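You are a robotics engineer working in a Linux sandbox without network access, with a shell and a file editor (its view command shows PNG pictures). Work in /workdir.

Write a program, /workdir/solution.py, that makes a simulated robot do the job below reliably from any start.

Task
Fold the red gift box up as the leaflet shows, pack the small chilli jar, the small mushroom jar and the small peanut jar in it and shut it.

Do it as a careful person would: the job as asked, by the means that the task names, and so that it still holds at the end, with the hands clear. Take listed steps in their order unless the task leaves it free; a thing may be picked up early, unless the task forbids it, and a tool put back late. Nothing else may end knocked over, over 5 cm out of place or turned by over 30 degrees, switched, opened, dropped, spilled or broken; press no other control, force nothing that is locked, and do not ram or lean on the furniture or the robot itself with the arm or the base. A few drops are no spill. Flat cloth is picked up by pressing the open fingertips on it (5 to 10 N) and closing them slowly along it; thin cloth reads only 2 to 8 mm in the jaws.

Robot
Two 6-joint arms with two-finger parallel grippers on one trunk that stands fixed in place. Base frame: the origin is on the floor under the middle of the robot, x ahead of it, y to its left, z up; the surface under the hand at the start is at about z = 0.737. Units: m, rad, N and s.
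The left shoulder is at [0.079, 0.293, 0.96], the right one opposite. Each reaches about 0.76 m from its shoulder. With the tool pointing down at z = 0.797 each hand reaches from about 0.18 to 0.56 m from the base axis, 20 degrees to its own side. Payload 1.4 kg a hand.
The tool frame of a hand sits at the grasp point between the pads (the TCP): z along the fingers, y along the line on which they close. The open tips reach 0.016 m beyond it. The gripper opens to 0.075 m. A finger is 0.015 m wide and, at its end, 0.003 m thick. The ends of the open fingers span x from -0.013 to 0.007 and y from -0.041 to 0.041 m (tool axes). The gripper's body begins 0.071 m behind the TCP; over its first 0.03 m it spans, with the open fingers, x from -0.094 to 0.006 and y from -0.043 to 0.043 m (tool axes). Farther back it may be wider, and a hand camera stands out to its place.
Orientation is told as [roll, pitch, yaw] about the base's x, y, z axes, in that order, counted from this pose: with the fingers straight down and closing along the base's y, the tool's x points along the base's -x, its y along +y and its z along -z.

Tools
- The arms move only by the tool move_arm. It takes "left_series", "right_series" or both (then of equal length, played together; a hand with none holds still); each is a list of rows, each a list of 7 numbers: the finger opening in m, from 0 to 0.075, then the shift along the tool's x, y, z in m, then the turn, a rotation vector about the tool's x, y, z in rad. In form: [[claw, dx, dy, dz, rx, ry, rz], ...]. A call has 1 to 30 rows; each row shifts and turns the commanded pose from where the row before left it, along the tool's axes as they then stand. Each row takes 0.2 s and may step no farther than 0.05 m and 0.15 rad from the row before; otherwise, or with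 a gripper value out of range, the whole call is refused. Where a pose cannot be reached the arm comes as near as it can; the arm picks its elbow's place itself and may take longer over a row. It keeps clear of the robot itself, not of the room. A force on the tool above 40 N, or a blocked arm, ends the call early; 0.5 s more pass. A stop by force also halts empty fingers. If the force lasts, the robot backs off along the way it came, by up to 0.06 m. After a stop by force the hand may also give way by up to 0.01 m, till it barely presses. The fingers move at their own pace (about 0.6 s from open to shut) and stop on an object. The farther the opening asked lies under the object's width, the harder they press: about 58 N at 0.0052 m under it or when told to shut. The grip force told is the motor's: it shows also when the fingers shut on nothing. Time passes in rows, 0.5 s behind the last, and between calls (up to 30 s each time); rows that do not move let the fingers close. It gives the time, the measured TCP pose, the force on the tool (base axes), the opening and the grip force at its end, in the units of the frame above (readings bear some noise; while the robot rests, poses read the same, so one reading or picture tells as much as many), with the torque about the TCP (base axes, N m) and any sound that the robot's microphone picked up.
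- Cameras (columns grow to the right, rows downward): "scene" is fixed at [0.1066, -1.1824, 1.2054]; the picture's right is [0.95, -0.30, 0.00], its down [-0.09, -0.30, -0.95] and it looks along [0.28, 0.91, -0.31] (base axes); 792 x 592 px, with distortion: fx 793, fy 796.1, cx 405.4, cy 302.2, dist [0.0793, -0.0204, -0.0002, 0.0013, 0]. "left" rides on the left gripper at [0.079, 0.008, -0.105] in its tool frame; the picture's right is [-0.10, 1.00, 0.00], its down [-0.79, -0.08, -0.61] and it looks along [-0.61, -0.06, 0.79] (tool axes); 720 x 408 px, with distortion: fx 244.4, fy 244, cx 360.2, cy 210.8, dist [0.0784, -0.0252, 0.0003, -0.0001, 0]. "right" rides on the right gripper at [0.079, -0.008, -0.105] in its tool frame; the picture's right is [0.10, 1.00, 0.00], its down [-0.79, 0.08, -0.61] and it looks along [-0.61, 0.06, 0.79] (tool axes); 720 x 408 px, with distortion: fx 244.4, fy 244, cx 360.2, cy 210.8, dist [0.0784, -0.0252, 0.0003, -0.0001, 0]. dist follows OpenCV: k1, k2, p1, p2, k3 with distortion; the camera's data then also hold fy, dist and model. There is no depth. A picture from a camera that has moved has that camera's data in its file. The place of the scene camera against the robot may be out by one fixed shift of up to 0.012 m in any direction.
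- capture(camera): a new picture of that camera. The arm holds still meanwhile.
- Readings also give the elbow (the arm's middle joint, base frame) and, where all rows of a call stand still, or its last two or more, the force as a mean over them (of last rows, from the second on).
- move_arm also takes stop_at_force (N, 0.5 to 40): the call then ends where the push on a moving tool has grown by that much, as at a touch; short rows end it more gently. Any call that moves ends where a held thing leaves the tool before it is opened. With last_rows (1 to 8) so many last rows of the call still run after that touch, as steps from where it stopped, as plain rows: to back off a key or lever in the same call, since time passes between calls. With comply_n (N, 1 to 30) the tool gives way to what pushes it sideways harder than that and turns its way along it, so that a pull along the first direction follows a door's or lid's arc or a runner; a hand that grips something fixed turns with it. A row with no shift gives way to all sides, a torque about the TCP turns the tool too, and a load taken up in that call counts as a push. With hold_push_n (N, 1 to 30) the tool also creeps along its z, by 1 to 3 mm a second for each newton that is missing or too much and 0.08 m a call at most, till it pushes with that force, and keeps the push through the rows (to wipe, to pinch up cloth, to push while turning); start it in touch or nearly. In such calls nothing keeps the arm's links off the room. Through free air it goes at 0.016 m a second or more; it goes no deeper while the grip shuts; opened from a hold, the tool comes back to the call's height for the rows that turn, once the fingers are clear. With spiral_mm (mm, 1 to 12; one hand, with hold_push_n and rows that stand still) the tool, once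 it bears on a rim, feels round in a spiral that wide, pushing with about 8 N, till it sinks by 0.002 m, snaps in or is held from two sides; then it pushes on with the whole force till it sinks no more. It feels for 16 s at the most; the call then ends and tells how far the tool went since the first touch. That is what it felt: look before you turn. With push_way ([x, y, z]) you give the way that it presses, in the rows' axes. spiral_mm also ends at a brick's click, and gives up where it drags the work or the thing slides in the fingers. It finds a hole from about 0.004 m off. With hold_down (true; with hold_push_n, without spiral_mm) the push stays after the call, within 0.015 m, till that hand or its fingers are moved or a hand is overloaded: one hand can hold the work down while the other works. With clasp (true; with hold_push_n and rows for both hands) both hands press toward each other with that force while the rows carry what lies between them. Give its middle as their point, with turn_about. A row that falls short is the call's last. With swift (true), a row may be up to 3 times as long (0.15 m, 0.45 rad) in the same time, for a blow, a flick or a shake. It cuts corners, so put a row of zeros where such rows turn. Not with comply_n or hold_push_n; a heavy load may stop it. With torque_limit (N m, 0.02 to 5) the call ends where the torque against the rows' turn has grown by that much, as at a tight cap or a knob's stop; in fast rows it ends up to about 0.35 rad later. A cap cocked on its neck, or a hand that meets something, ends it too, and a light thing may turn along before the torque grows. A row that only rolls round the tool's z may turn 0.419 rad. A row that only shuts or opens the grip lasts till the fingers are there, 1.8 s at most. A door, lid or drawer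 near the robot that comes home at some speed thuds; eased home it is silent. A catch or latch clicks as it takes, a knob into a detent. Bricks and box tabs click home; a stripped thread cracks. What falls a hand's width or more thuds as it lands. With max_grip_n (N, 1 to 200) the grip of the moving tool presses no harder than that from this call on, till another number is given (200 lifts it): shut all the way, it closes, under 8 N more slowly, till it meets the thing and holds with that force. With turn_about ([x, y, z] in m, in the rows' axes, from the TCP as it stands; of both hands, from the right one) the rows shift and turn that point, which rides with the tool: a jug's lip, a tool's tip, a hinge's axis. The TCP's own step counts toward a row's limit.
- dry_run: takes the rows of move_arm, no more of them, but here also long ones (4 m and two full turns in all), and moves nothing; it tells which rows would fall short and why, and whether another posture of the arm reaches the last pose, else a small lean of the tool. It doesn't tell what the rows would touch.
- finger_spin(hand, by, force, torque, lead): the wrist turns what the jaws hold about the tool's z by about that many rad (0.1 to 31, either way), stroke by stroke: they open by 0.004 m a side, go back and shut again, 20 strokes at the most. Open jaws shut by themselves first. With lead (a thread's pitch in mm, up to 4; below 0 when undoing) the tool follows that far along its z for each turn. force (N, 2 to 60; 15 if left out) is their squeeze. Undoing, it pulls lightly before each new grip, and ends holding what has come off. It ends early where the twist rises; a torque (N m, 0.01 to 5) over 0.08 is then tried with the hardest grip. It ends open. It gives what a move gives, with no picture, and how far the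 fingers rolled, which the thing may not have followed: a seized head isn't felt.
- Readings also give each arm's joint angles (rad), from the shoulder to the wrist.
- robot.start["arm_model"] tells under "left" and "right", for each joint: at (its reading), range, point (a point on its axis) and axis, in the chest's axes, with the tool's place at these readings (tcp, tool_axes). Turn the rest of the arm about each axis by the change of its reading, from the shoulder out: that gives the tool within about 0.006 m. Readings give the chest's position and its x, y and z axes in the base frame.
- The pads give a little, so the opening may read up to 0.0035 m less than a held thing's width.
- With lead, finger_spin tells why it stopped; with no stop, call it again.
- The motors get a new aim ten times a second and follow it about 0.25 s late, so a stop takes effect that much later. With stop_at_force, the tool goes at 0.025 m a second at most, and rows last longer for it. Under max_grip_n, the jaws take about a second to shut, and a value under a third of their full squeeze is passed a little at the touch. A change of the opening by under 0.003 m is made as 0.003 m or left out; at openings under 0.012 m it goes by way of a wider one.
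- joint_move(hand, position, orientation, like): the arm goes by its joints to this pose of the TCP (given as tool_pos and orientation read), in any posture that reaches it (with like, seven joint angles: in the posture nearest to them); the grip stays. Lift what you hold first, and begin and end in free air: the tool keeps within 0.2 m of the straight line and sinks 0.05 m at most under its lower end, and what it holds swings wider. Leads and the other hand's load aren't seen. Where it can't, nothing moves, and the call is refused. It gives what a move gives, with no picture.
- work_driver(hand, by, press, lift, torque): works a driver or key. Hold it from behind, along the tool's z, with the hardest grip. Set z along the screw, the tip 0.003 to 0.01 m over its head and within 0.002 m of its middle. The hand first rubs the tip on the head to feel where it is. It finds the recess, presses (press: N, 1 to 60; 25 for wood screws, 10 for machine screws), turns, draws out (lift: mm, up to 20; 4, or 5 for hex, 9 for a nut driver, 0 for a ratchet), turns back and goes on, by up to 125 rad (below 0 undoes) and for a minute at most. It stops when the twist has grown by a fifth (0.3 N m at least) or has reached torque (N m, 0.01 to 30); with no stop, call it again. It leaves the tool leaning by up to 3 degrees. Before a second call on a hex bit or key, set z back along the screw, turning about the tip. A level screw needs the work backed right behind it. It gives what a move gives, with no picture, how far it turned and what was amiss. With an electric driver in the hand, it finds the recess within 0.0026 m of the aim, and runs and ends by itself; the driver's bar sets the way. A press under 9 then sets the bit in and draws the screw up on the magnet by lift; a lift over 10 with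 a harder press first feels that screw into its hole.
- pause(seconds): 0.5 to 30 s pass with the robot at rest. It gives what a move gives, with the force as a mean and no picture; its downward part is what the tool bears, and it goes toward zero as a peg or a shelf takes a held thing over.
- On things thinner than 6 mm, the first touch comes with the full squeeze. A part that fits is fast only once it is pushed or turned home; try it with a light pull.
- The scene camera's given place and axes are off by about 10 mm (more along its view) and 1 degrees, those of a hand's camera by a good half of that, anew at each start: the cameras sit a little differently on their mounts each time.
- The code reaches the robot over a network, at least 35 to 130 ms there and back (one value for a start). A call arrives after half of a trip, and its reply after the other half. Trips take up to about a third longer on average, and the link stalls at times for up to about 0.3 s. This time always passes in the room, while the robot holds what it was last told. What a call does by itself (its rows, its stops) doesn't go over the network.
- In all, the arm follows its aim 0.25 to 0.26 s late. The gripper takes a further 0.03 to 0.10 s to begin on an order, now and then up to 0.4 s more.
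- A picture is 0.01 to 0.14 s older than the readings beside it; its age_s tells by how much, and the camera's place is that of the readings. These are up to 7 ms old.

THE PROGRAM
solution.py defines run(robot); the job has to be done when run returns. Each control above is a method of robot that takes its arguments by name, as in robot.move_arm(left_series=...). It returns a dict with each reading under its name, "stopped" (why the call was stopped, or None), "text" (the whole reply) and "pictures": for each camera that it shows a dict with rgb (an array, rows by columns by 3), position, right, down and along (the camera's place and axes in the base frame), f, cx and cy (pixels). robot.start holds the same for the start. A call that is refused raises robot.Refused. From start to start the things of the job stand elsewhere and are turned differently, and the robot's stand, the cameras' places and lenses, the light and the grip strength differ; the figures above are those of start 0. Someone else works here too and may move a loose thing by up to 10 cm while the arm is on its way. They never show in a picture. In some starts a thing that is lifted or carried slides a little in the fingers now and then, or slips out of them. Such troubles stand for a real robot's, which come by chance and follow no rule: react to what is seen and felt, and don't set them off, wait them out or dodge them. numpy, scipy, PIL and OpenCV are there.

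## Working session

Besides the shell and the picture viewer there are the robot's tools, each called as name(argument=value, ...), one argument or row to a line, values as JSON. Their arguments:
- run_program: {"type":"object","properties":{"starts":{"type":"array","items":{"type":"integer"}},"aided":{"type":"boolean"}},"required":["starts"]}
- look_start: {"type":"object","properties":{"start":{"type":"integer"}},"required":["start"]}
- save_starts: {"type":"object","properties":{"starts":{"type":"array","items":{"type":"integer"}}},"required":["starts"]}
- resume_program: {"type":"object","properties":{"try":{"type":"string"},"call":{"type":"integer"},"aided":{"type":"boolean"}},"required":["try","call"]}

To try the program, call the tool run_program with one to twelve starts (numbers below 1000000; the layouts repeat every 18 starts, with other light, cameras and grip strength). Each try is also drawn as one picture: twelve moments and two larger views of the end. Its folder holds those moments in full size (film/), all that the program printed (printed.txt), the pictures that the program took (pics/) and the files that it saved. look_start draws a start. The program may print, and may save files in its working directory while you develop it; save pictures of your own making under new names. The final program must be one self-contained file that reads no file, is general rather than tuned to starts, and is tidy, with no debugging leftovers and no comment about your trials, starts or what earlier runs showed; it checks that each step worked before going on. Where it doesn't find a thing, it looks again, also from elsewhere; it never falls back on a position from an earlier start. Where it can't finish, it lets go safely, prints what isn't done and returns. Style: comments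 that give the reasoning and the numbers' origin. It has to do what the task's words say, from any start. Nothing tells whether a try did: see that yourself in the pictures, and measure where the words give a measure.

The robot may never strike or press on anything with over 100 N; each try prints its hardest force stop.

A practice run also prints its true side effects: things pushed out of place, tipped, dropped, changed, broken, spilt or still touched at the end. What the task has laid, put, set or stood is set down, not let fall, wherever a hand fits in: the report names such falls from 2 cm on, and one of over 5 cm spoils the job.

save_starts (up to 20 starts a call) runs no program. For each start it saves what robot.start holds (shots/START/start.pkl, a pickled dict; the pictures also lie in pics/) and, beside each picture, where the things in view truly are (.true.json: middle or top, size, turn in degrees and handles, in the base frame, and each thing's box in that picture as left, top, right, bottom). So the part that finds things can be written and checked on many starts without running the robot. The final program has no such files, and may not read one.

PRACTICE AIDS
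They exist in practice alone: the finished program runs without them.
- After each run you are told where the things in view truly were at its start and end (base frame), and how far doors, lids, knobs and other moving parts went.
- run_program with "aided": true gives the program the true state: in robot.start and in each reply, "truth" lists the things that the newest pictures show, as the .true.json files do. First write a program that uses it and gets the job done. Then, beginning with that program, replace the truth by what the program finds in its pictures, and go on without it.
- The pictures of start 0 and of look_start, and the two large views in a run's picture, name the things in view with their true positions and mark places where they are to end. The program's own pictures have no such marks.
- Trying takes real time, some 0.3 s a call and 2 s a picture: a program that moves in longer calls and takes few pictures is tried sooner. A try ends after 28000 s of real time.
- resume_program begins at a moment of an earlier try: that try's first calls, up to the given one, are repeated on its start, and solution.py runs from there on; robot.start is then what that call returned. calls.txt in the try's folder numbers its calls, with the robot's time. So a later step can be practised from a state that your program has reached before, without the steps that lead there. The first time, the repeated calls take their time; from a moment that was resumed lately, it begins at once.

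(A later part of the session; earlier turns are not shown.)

resume_program(
  try="062_start12",
  call=224,
  aided=true,
)

```text
start 12: the program ran to its end; ended at 394 s after 49 calls; force stops 1, the hardest at 41 N; side effects: giftbox left front ear is still touched; giftbox left back ear is still touched; giftbox right side is still touched; giftbox right inner is still touched; giftbox right roll is still touched; picture: runs/063_start12/film.png
truly, at the start (base frame, m): red gift box middle [0.41, 0.004, 0.737], turned -94.0 degrees; small chilli jar middle [0.498, 0.3, 0.755], turned -107.0 degrees; red gift box inside top [0.413, 0.003, 0.738], turned -94.0 degrees; small mushroom jar middle [0.661, 0.23, 0.755], turned -100.0 degrees; small peanut jar middle [0.446, -0.357, 0.755], turned 10.0 degrees; red gift box right front ear middle [0.309, -0.118, 0.737], turned to -0.0 degrees (shut 90.0, open 0.0); red gift box left front ear middle [0.325, 0.137, 0.737], turned to -0.0 degrees (shut 90.0, open 0.0); red gift box front wall middle [0.316, 0.01, 0.737], turned to 0.0 degrees (shut 90.0, open 0.0); red gift box right outer wall middle [0.401, -0.132, 0.737], turned to 0.0 degrees (shut 90.0, open 0.0); red gift box left outer wall middle [0.418, 0.139, 0.737], turned to 0.0 degrees (shut 90.0, open 0.0); red gift box left wall top middle [0.421, 0.175, 0.737], turned to 0.0 degrees (shut 90.0, open 0.0); red gift box right wall top middle [0.399, -0.168, 0.737], turned to 0.0 degrees (shut 90.0, open 0.0); red gift box left inner wall middle [0.423, 0.21, 0.737], turned to 0.0 degrees (shut 90.0, open 0.0); red gift box right inner wall middle [0.396, -0.203, 0.737], turned to 0.0 degrees (shut 90.0, open 0.0); red gift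 box right back ear middle [0.494, -0.129, 0.737], turned to 0.0 degrees (shut 90.0, open 0.0); red gift box left back ear middle [0.51, 0.125, 0.737], turned to 0.0 degrees (shut 90.0, open 0.0)
truly, at the end (base frame, m): red gift box middle [0.375, 0.005, 0.74], turned -86.0 degrees; red gift box inside top [0.379, 0.005, 0.741], turned -86.0 degrees; small mushroom jar middle [0.661, 0.23, 0.755], turned -100.0 degrees; small peanut jar middle [0.451, -0.369, 0.755], turned 24.0 degrees; red gift box right outer wall middle [0.382, -0.099, 0.772], turned to 90.1 degrees (shut 90.0, open 0.0); red gift box right inner wall middle [0.381, -0.092, 0.775], turned to 112.6 degrees (shut 90.0, open 0.0); red gift box left back ear middle [0.403, 0.108, 0.775], turned to 88.4 degrees (shut 90.0, open 0.0); red gift box right front ear middle [0.348, -0.098, 0.769], turned to 89.7 degrees (shut 90.0, open 0.0); red gift box right back ear middle [0.418, -0.093, 0.774], turned to 89.7 degrees (shut 90.0, open 0.0); red gift box right wall top middle [0.38, -0.095, 0.806], turned to 67.3 degrees (shut 90.0, open 0.0); red gift box left outer wall middle [0.365, 0.14, 0.74], turned to 0.3 degrees (shut 90.0, open 0.0); red gift box left front ear middle [0.333, 0.102, 0.769], turned to 88.5 degrees (shut 90.0, open 0.0); red gift box left wall top middle [0.362, 0.176, 0.741], turned to -0.1 degrees (shut 90.0, open 0.0); red gift box left inner wall middle [0.36, 0.211, 0.741], turned to 0.1 degrees (shut 90.0, open 0.0); red gift box back wall middle [0.438, 0.009, 0.775], turned to 85.3 degrees (shut 90.0, open 0.0); red gift box front wall middle [0.313, 0.0, 0.77], turned to 91.3 degrees (shut 90.0, open 0.0)
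truly, parts that move: red gift box right front ear turns from 90 (shut) to 0 (open) degrees: -0 at the start, -0 to 172 on the way, 89.7 at the end; red gift box left front ear turns from 90 (shut) to 0 (open) degrees: -0 at the start, -1.1 to 171.9 on the way, 88.5 at the end; red gift box front wall turns from 90 (shut) to 0 (open) degrees: 0 at the start, 0 to 92.2 on the way, 91.3 at the end; red gift box right outer wall turns from 90 (shut) to 0 (open) degrees: 0 at the start, -0.1 to 90.4 on the way, 90.1 at the end; red gift box left outer wall turns from 90 (shut) to 0 (open) degrees: 0 at the start, -0.1 to 1.5 on the way, 0.3 at the end; red gift box left wall top turns from 90 (shut) to 0 (open) degrees: 0 at the start, -0.1 to 0.3 on the way, -0.1 at the end; red gift box right wall top turns from 90 (shut) to 0 (open) degrees: 0 at the start, 0 to 67.4 on the way, 67.3 at the end; red gift box left inner wall turns from 90 (shut) to 0 (open) degrees: 0 at the start, 0 to 0.2 on the way, 0.1 at the end
230 drawn Le(-7,6,-3)F(3,-1,-11) Re(-0,1,-2)F(-0,-0,2)
231 drawn Le(0,1,-2)F(2,-2,-10) fw=83 lfe=98
232 drawn Le(-2,1,-1)F(1,-2,-10) fw=92
236 drawn
236 == draw_front t=15 fw=92 bw=49 lfe=98 lbe=89 rfe=89 rbe=88 rlw=13
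243 drawn Re(-1,-0,1)F(-1,-0,1) bw=85
245 drawn 2.1 Le(0,-1,0)F(-0,0,-17) l=2 lfe=88 box(0,-2,0,2,0)
247 == draw_back t=43 fw=92 bw=86 lfe=88 lbe=88 rfe=89 rbe=88 rlw=13
257 == pry_side(R) t=73 fw=92 bw=86 lfe=88 lbe=88 rfe=88 rbe=88 row=-0 rwt=18 riw=1 rlw=13
259 raise Re(-1,3,3)F(-0,0,0) l=-0 rwt=20
260 raise Re(1,1,-2)F(-1,-0,1) row=13 rwt=29 riw=5
261 raise Re(2,-3,-2)F(-0,1,-0) row=34 rwt=33
262 raise Re(0,1,2)F(0,1,-0) row=59 rwt=35 riw=7
263 raise Re(1,-0,-1)F(-2,-1,2) row=82
263 == raise_side(R) t=93 fw=92 bw=85 lfe=88 lbe=88 rfe=89 rbe=88 row=82 rwt=34 riw=7 rlw=13
264 roll 55.4 54.9 Re(-4,-7,-4)F(-1,0,-0) rbe=90 row=90 rwt=59 riw=12
265 roll 58.0 58.0 Re(2,0,4)F(1,1,-4) rwt=67 riw=30
266 roll 49.7 50.4 Re(10,0,6)F(-0,1,-3) rwt=66 riw=60
267 roll 41.7 41.1 Re(9,2,7)F(-2,1,-1) riw=77
268 roll 39.0 38.5 Re(9,4,7)F(-2,1,-2) riw=89
269 roll 19.0 Re(-0,4,-0)F(-3,-1,2) rwt=64 riw=111
269 == roll_side(R) t=113 fw=91 bw=85 lfe=87 lbe=88 rfe=90 rbe=90 row=90 rwt=64 riw=111 rlw=13
270 seat shut 8.6 Re(-7,-0,-3)F(2,-1,-1) riw=115 box(2,2,0,1,0)
271 seat 8.6 Re(-9,2,5)F(3,-2,-19) rwt=66
    ## 272 move_arm 394.0 stopped in row 3 (right hand): the force on the tool passed its limit at 41 N (the readings are from after the stop); the commanded pose is now the measured one ["right joints allow a turn about the tool's z of: [1.396, -2.793]", 'stops so far: 1, the hardest at 41 N']
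Failed('a move ended early: stopped in row 3 (right hand): the force on the tool passed its limit at 41 N (the readings are from after the stop); the commanded pose is now the measured one') [('seat_side', 303), ('move', 226), ('play', 258)]
272 fail Le(4,-1,5)F(-0,0,-20) Re(0,0,0)F(0,0,0) fw=91 bw=85 lfe=89 lbe=88 rfe=90 rbe=90 row=90 rwt=67 riw=113 rlw=13 box(6,3,0,1,2)
```

```bash
cd /workdir && ls src dev && wc -l src/*.py
```

```text
dev:
__pycache__
chk.py
common.py
fit0.py
fit1.py
fit2.py
fit3.py
fit4.py
fit5.py
geo.py
harness.py
kin.py
lib0.py
off.py
sheet.py
t.py
t2.py
t_cal.py
v.py
x.py

src:
__pycache__
a_base.py
b_arm.py
c_box.py
d_see.py
e_steps.py
   55 src/a_base.py
  283 src/b_arm.py
  150 src/c_box.py
  174 src/d_see.py
  313 src/e_steps.py
  975 total
```

```bash
cd /workdir && cat src/a_base.py src/b_arm.py src/c_box.py
```

```text
"""Folds the red gift box as its leaflet shows, packs the three jars and shuts the lid.

Lengths are in mm, forces in N and the angles of creases and of the hand in degrees; only the
calls to the robot use m and rad.
"""
from dataclasses import dataclass, field, replace

import cv2
import numpy as np
from scipy.ndimage import map_coordinates
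from scipy.optimize import least_squares
from scipy.spatial.transform import Rotation

X, Y, Z = np.eye(3)
MIRROR = np.diag([1.0, -1.0, 1.0])
DOWN = np.diag([-1.0, 1.0, -1.0])  # the tool's axes at roll = pitch = yaw = 0
TABLE_GUESS = 740.0  # the table lies within about 10 mm of this; the cameras give the rest


class Failed(Exception):
    """A step could not be done; the text says which."""


def vec(*values):
    return np.array(values, float)


def unit(v):
    return v / np.maximum(np.linalg.norm(v, axis=-1, keepdims=True), 1e-9)


def turn(rotation_vector):
    return cv2.Rodrigues(np.asarray(rotation_vector, float))[0]


def turn_vector(matrix):
    return Rotation.from_matrix(matrix).as_rotvec()


def about(axis, degrees):
    return turn(axis * np.radians(degrees))


def sin(degrees):
    return np.sin(np.radians(degrees))


def cos(degrees):
    return np.cos(np.radians(degrees))


def hand(ahead=0.0, left=0.0, spin=0.0, yaw=0.0):
    """Tool axes: the hand is spun about its fingers, these are swung from straight down toward
    +y (left) and then toward +x (ahead), and the whole is turned about the vertical."""
    return about(Z, yaw) @ about(Y, -ahead) @ about(X, left) @ about(Z, spin) @ DOWN
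from a_base import *
# ------------------------------------------------------------------------------------------
# The arms
# ------------------------------------------------------------------------------------------

OPEN = 75.0
TIP = vec(1, 0, 16)  # the middle of the shut fingers' ends, in the tool frame
PALM = vec(6, 0, -63)  # the edge of the gripper's body between the fingers, on the camera's side
JOINTS = [0, 1, 3, 4, 5, 6]  # of the seven angles that are told, the third never moves
# Measured by pressing on the table and comparing the joints' aims, readings and torques.
GIVE = vec(10, 5, 12, 12, 14, 10) / 100  # the links yield this much more than the motors read
STIFFNESS = vec(80, 80, 80, 10, 10, 10) * 1e3 / (1 + GIVE)  # N mm / rad
FRICTION = vec(300, 800, 500, 200, 100, 60)  # N mm
# The elbow and the wrist sag under the hand's weight by this many rad per mm that the hand
# stands out from them; the motors' readings do not show it, the hand's camera does.
SAG = vec(0, 0.7, 2.2, 7.0, 0, 0) * 1e-5
# How far an arm may differ from its readings at a start (one standard deviation): joint zeros,
# then shift and turn of the arm's foot, then shift and turn of the camera on its mount.
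ERROR_SIZES = np.r_[[0.015] * 3, [0.05] * 3, [8] * 3, [0.008] * 3, [5] * 3, [0.01] * 3]


@dataclass
class Aim:
    """Where a point of the tool is to be, and with what force it is to bear on the work."""
    at: np.ndarray
    axes: np.ndarray
    grip: float = 0.0
    point: np.ndarray = field(default_factory=lambda: TIP)
    load: np.ndarray = field(default_factory=lambda: np.zeros(3))  # expected; the place counts
    press: np.ndarray = None  # kept; along it the tool goes wherever the work lets it
    folds: dict = field(default_factory=dict)  # the angles to which it bends creases

    def moved(self, shift, **changes):
        return replace(self, at=self.at + shift, **changes)


class Arm:
    """One arm's geometry, its errors as the cameras found them, and what it was last told."""

    def __init__(self, start, name):
        self.name = name
        self.side = 1 if name == 'left' else -1
        model = start['arm_model'][name]
        chest, origin = np.array(start['chest axes']).T, np.array(start['chest position'])
        self.zero = np.array(model['at'])[JOINTS]
        self.limits = np.array(model['range'])[JOINTS].T
        self.points = (np.array(model['point'])[JOINTS] @ chest.T + origin) * 1e3
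        self.axes = unit(np.array(model['axis'])[JOINTS] @ chest.T)
        self.tcp = (chest @ model['tcp'] + origin) * 1e3
        self.tool = Rotation.from_matrix(chest @ np.array(model['tool_axes']).T).as_matrix()
        self.errors = np.zeros(len(ERROR_SIZES))
        self.told = self.zero
        self.read(start)
        self.grip = self.width
        self.forget_aim()
        place, axes = self.chain(self.q)[:2]
        centre, view = camera_of(start['pictures'][name])
        self.mount = axes.T @ (centre - place), axes.T @ view

    def read(self, reply):
        """Takes the joint angles from the tool's pose, which is told with more digits."""
        place = np.array(reply[self.name + '_tool_pos']) * 1e3
        axes = Rotation.from_euler('xyz', reply[self.name + '_orientation']).as_matrix() @ DOWN
        seed = np.array(reply[self.name + '_joint angles'])[JOINTS]
        self.motors = self.invert(self.chain, place, axes, seed, margin=-0.2)[0]
        self.q = self.motors - GIVE * (self.told - self.motors)
        self.width = reply[self.name + '_gripper_width'] * 1e3

    def forget_aim(self):
        self.told = self.goal = self.q = self.motors
        self.trim = np.zeros(6)
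        place, axes = self.pose(self.q)[:2]
        self.aim = Aim(place + axes @ TIP, axes, self.grip)

    def chain(self, q):
        """The tool's place and axes and the joints' points and axes, as the robot reckons."""
        axes, shift = np.eye(3), np.zeros(3)
        points, lines = np.empty((2, 6, 3))
        for i in range(6):
            points[i], lines[i] = axes @ self.points[i] + shift, axes @ self.axes[i]
            axes = axes @ turn(self.axes[i] * (q[i] - self.zero[i]))
            shift = points[i] - axes @ self.points[i]
        return axes @ self.tcp + shift, axes @ self.tool, points, lines

    def pose(self, q, errors=None):
        """The same as chain, but where the tool truly is at these readings."""
        errors = self.errors if errors is None else errors
        place, axes, points, lines = self.chain(q)
        lever = place + axes @ vec(-40, 0, -90) - points  # to the middle of the hand
        sag = SAG * (lines[:, 1] * lever[:, 0] - lines[:, 0] * lever[:, 1])
        place, axes, points, lines = self.chain(q + errors[:6] + sag)
        tilt, foot = turn(errors[9:12]), self.points[0]
        return (foot + errors[6:9] + tilt @ (place - foot), tilt @ axes,
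                points + errors[6:9], lines)

    def invert(self, forward, place, axes, q, margin=0.02):
        """Joint angles for a pose, and by how many mm they miss it (1 rad counts as 200 mm)."""
        for _ in range(40):
            now, now_axes, points, lines = forward(q)
            miss = np.r_[place - now, 200 * turn_vector(axes @ now_axes.T)]
            if np.linalg.norm(miss) < 0.05:
                break
            jacobian = np.vstack([np.cross(lines, now - points).T, 200 * lines.T])
            step = jacobian.T @ np.linalg.solve(jacobian @ jacobian.T + 10 * np.eye(6), miss)
            step *= min(1, 0.4 / np.abs(step).max())
            q = np.clip(q + step, self.limits[0] + margin, self.limits[1] - margin)
        return q, np.linalg.norm(miss)

    def solve(self, aim, seed=None):
        seed = self.zero if seed is None else seed
        return self.invert(self.pose, aim.at - aim.axes @ aim.point, aim.axes, seed)

    def where(self, point=None):
        place, axes = self.pose(self.q)[:2]
        return place + axes @ (self.aim.point if point is None else point)

    def levers(self, q, point):
        """Each joint's torque for each newton along x, y and z at a point of the tool."""
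        place, axes, points, lines = self.pose(q)
        return np.cross(lines, place + axes @ point - points)

    def force_of(self, stretch):
        """The force at the aimed point that best explains a stretch of the soft joints."""
        levers = self.levers(self.q, self.aim.point) / FRICTION[:, None]
        return np.linalg.lstsq(levers, stretch * STIFFNESS / FRICTION, rcond=None)[0]

    def force(self):
        """What the tool now exerts, to within the joints' friction: 1 N across, 3 N upright."""
        return self.force_of(self.told - self.q)

    def stretch(self, force):
        return self.levers(self.goal, self.aim.point) @ force / STIFFNESS

    def plan(self, aim, step, straight):
        """Joint aims, one for each row, from the last aim to this one.

        The wrist gives way by 7 mm for each newton, so the joints are aimed beyond their goal
        by as much as the force will push them back."""
        first, before, lead = self.goal, self.aim, self.told - self.goal
        goal, miss = self.solve(aim, first if straight else None)
        if miss > 12:
            raise Failed(f'the {self.name} hand does not reach {np.round(aim.at)}')
        self.goal, self.aim = goal, aim
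        new_lead = self.trim + self.stretch(aim.load + (0 if aim.press is None else aim.press))
        origin = before.at + before.axes @ (aim.point - before.point)
        swing = turn_vector(aim.axes @ before.axes.T)
        count = int(max(np.linalg.norm(aim.at - origin) / step,
                        np.abs(goal + new_lead - self.told).max() / 0.12)) + 1
        path, q = [], first
        for share in np.arange(1, count) / count:
            if straight:
                q = self.solve(replace(aim, at=origin + share * (aim.at - origin),
                                       axes=turn(share * swing) @ before.axes), q)[0]
            else:
                q = first + share * (goal - first)
            path.append(q + lead + share * (new_lead - lead))
        path = np.clip(path + [goal + new_lead], self.limits[0] + 0.01, self.limits[1] - 0.01)
        self.told = path[-1]
        return [(q, aim.grip) for q in path]

    def learn(self, most):
        """Adds what the arm fell short by to its later aims, up to a force of `most`."""
        goal, aim = self.goal, self.aim
        if aim.press is not None:
            way = unit(aim.press)
            goal = self.solve(aim.moved(way * (way @ (self.where() - aim.at))), goal)[0]
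        self.trim = self.trim + 0.8 * (goal - self.q)
        if aim.press is not None:
            self.trim -= self.stretch(way * (way @ self.force_of(self.trim)))
        self.trim *= min(1, most / (np.linalg.norm(self.force_of(self.trim)) + 1e-9))
        self.trim = np.clip(self.trim, -0.25, 0.25)

    def miss(self):
        off = self.where() - self.aim.at
        if self.aim.press is not None:
            off -= unit(self.aim.press) * (unit(self.aim.press) @ off)
        return np.linalg.norm(off)


def camera_of(picture):
    axes = np.array([picture['right'], picture['down'], picture['along']]).T
    return np.array(picture['position']) * 1e3, Rotation.from_matrix(axes).as_matrix()


def rows_along(paths, wait):
    """The rows of move_arm that lead each arm along its list of (joint aims, opening)."""
    rows = {arm: [] for arm in paths}
    for i in range(1, max(map(len, paths.values())) + wait):
        legs = {}
        for arm, path in paths.items():
            (q0, _), (q1, grip) = path[min(i - 1, len(path) - 1)], path[min(i, len(path) - 1)]
            (p0, axes0), (p1, axes1) = arm.chain(q0)[:2], arm.chain(q1)[:2]
            legs[arm] = grip, axes0.T @ (p1 - p0), turn_vector(axes0.T @ axes1)
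        # A row may step 50 mm and 0.15 rad.
        parts = int(max(max(np.linalg.norm(shift) / 49, np.linalg.norm(swing) / 0.148)
                        for _, shift, swing in legs.values())) + 1
        for arm, (grip, shift, swing) in legs.items():
            for k in range(parts):
                own = turn(swing * k / parts).T @ shift / parts
                rows[arm].append(np.r_[grip / 1e3, own / 1e3, swing / parts].tolist())
    return rows


class Rig:
    """Moves the two arms."""

    def __init__(self, robot):
        self.robot = robot
        self.left, self.right = self.arms = [Arm(robot.start, name) for name in ('left', 'right')]
        self.heard = ''

    def move(self, aims, step=30.0, straight=True, wait=0, **options):
        """Takes each arm in `aims` through its aim or list of aims, `step` mm to the row."""
        paths = {}
        for arm, wanted in aims.items():
            paths[arm] = [(arm.told, arm.grip)]
        before = {arm: (arm.told, arm.goal, arm.aim) for arm in aims}
        try:
            for arm, wanted in aims.items():
                for aim in wanted if isinstance(wanted, list) else [wanted]:
                    paths[arm] += arm.plan(aim, step, straight)
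        except Failed:
            for arm in aims:
                arm.told, arm.goal, arm.aim = before[arm]
            raise
        if not self.play(rows_along(paths, wait), options):
            # Card that gives way between the fingers ends a call; the move goes on from there.
            self.aim_anew()
            self.play(rows_along({arm: [(arm.told, arm.aim.grip)] for arm in aims}, 3 + wait), {})

    def aim_anew(self):
        """A stop makes the robot forget both hands' aims, from which all rows count. This tells
        it them again, outright."""
        for arm in self.arms:
            place, axes = arm.chain(arm.told)[:2]
            reply = self.robot.joint_move(
                hand=arm.name, position=(place / 1e3).tolist(), like=np.insert(arm.told, 2, 0).tolist(),
                orientation=Rotation.from_matrix(axes @ DOWN).as_euler('xyz').tolist())
            arm.read(reply)

    def play(self, rows, options):
        """Returns False if the call ended because something left the fingers."""
        for first in range(0, len(next(iter(rows.values()))), 30):
            series = {arm.name + '_series': own[first:first + 30] for arm, own in rows.items()}
            reply = self.robot.move_arm(**series, **options)
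            for arm in self.arms:
                arm.read(reply)
            for arm in rows:
                arm.grip = series[arm.name + '_series'][-1][0] * 1e3
            lines = reply['text'].split('\n')
            self.heard += ' '.join(line for line in lines if 'sound' in line or 'heard' in line)
            why = reply['stopped'] or ' '.join(line for line in lines if 'out of reach' in line)
            if 'left the tool' in why:
                return False
            if why:
                for arm in rows:
                    arm.forget_aim()
                raise Failed('a move ended early: ' + why)
        return True

    def settle(self, *arms, within=1.0, most=6.0, tries=4):
        """Corrects the arms till they are at their aims; returns the largest miss that is left."""
        for _ in range(tries):
            off = [arm for arm in arms if arm.miss() > within]
            if not off:
                break
            for arm in off:
                arm.learn(most)
            self.move({arm: arm.aim for arm in off})
        return max(arm.miss() for arm in arms)

    def follow(self, paths, most=6.0, step=12.0):
        """Leads the arms from aim to aim, and makes up at each for what the last fell short."""
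        for aims in zip(*paths.values()):
            self.move(dict(zip(paths, aims)), step)
            for arm in paths:
                arm.learn(most)

    def fly(self, aims, straight=False):
        """A quick move through free air, where earlier corrections no longer apply."""
        for arm in aims:
            arm.trim = np.zeros(6)
        self.move(aims, 45.0, straight)
from b_arm import *
# ------------------------------------------------------------------------------------------
# The box. Its frame: the origin on the table under the middle of the floor, x toward the lid,
# y to the left. All sizes are measured on rectified hand-camera pictures of the flat blank.
# ------------------------------------------------------------------------------------------

CARD = 3.0  # thickness; the creases lie halfway up


@dataclass
class Panel:
    parent: str
    way: np.ndarray  # from its crease outward, in the flat blank
    crease: float  # how far along `way` the crease lies
    corners: np.ndarray  # of its outline in the flat blank, from the crease round to the crease

    @property
    def moment(self):
        """A crease yields at about 1 N mm for each mm of its length."""
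        return np.linalg.norm(self.corners[0] - self.corners[-1])


def make_panels():
    def both(half):
        return half + [(x, -y) for x, y in reversed(half)]

    panels = {
        'front wall': (None, -X, 61.5, both([(-61.5, 99.8), (-126.4, 99.8), (-126.4, 11),
                                             (-118, 7), (-115.5, 2)])),
        'back wall': (None, X, 61.5, both([(61.5, 99.8), (126.5, 99.8)])),
        'lid': ('back wall', X, 126.5, both([(126.5, 92.3), (246.4, 92.3)])),
        'flap': ('lid', X, 246.4, both([(246.4, 87.4), (286, 87.4), (294, 84.8), (302, 77),
                                        (304.7, 68)])),
    }
    for name, side in (('left', 1), ('right', -1)):
        ear = [(63.5, 99.8), (64, 154), (68, 157.8), (108.9, 157.8), (122.4, 132.5), (124.4, 99.8)]
        for part, parent, crease, corners in (
                ('front ear', 'front wall', 99.8, [(-x, y) for x, y in ear]),
                ('back ear', 'back wall', 99.8, ear),
                ('outer wall', None, 103.3, [(-62.5, 103.3), (-62.5, 168.2), (62.5, 168.2),
                                             (62.5, 103.3)]),
                ('wall top', name + ' outer wall', 168.2, [(-58.9, 168.2), (-58.7, 175.1),
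                                                           (58.7, 175.1), (58.9, 168.2)]),
                ('inner wall', name + ' wall top', 175.1, [(-58.7, 175.1), (-56, 238.7),
                                                           (56, 238.7), (58.7, 175.1)]),
                ('lid wing', 'lid', 92.3, [(129, 92.3), (132.8, 107), (141.2, 119.3),
                                           (156.8, 133.7), (179.8, 148), (220.3, 148),
                                           (239.7, 92.3)])):
            panels[f'{name} {part}'] = parent, side * Y, crease, [(x, side * y) for x, y in corners]
    return {name: Panel(*panel[:3], np.array(panel[3], float)) for name, panel in panels.items()}


PANELS = make_panels()
FLOOR = np.array([(-61.5, -103.3), (-61.5, 103.3), (61.5, 103.3), (61.5, -103.3)])


class Box:
    """Where the box stands and how far each crease is folded."""

    def __init__(self, x, y, z, yaw):
        self.origin, self.yaw = vec(x, y, z), yaw
        self.angles = dict.fromkeys(PANELS, 0.0)

    @property
    def axes(self):
        return about(Z, self.yaw)

    def world(self, points):
        return self.origin + np.asarray(points, float) @ self.axes.T

    def own(self, points):
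        return (points - self.origin) @ self.axes

    def folded(self, name, angles=None):
        """The turn and shift that take a panel from the flat blank to where it is in the box."""
        if name is None:
            return np.eye(3), np.zeros(3)
        angles = {**self.angles, **(angles or {})}
        panel = PANELS[name]
        axes, shift = self.folded(panel.parent, angles)
        pivot = panel.way * panel.crease + Z * CARD / 2
        own = axes @ about(np.cross(panel.way, Z), angles[name])
        return own, axes @ pivot + shift - own @ pivot

    def aim(self, at, axes, grip=0.0, point=TIP, load=(0, 0, 0), press=None, mirror=False,
            folds=()):
        """An aim given in the box's frame; mirrored, it is the same for the other side."""
        flip = MIRROR if mirror else np.eye(3)
        frame = self.axes @ flip
        return Aim(self.origin + frame @ at, frame @ axes @ flip, grip, flip @ point, frame @ load,
                   None if press is None else frame @ press, swapped(dict(folds), mirror))


def swapped(angles, mirror=True):
    """The same angles for the creases on the other side."""
    other = {'left': 'right', 'right': 'left'} if mirror else {}
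    return {' '.join(other.get(word, word) for word in name.split()): angle
            for name, angle in angles.items()}


def inside(corners, points, margin=0.0):
    """Which of the 2D points lie in the convex hull of the corners, grown by the margin."""
    hull = cv2.convexHull(corners.astype(np.float32))[:, 0]
    along = unit(np.roll(hull, -1, 0) - hull)
    outward = np.c_[along[:, 1], -along[:, 0]]
    return (points @ outward.T - (hull * outward).sum(1)).max(-1) < margin


def edge_points(corners, spacing=5.0):
    """Points along an open outline, clear of its corners, and the outward normals there."""
    points, normals = [], []
    for a, b in zip(corners[:-1], corners[1:]):
        length = np.linalg.norm(b - a)
        if length < 12:
            continue
        along = (b - a) / length
        normal = vec(along[1], -along[0])
        normal *= np.sign(normal @ (a - corners.mean(0)))
        for distance in np.linspace(3, length - 3, int(length / spacing)):
            points.append(a + along * distance)
            normals.append(normal)
    return np.reshape(points, (-1, 2)), np.reshape(normals, (-1, 2))


def blank_outline():
    """Points on the upper edge of the flat blank, where it borders on the table."""
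    points, normals = map(np.vstack, zip(*[edge_points(p.corners) for p in PANELS.values()]))
    free = ~np.any([inside(p.corners, points + 5 * normals, 1.0) for p in PANELS.values()], 0)
    on_tab = (np.abs(points[:, 1]) > 238) & (np.abs(np.abs(points[:, 0]) - 32) < 14)
    free &= ~on_tab
    return (np.c_[points[free], np.full(free.sum(), CARD)],
            np.c_[normals[free], np.zeros(free.sum())])


OUTLINE, OUTLINE_NORMALS = blank_outline()


def finger(side, grip):
    """The middle of one open finger's end; `side` is the sign of the tool's y."""
    return TIP + side * (grip / 2 + 1.5) * Y


def against(box, name, spot, angles, axes, grip=0.0, side=0, gap=0.0, load=0.0, mirror=False):
    """The aim at which a fingertip touches a panel's outer face when the creases stand at
    `angles`. `spot` is the place on the flat blank, `side` the finger, or 0 for both shut."""
    own, shift = box.folded(name, {**swapped(box.angles, mirror), **angles})
    normal = own[:, 2]
    reach = np.abs(normal @ axes) @ (6, 1.5 if side else 3, 0)  # half the fingertip's size
    return box.aim(own @ vec(*spot, 0) + shift - (reach + gap) * normal, axes, grip,
                   finger(side, grip), load * normal, mirror=mirror, folds=angles)
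```

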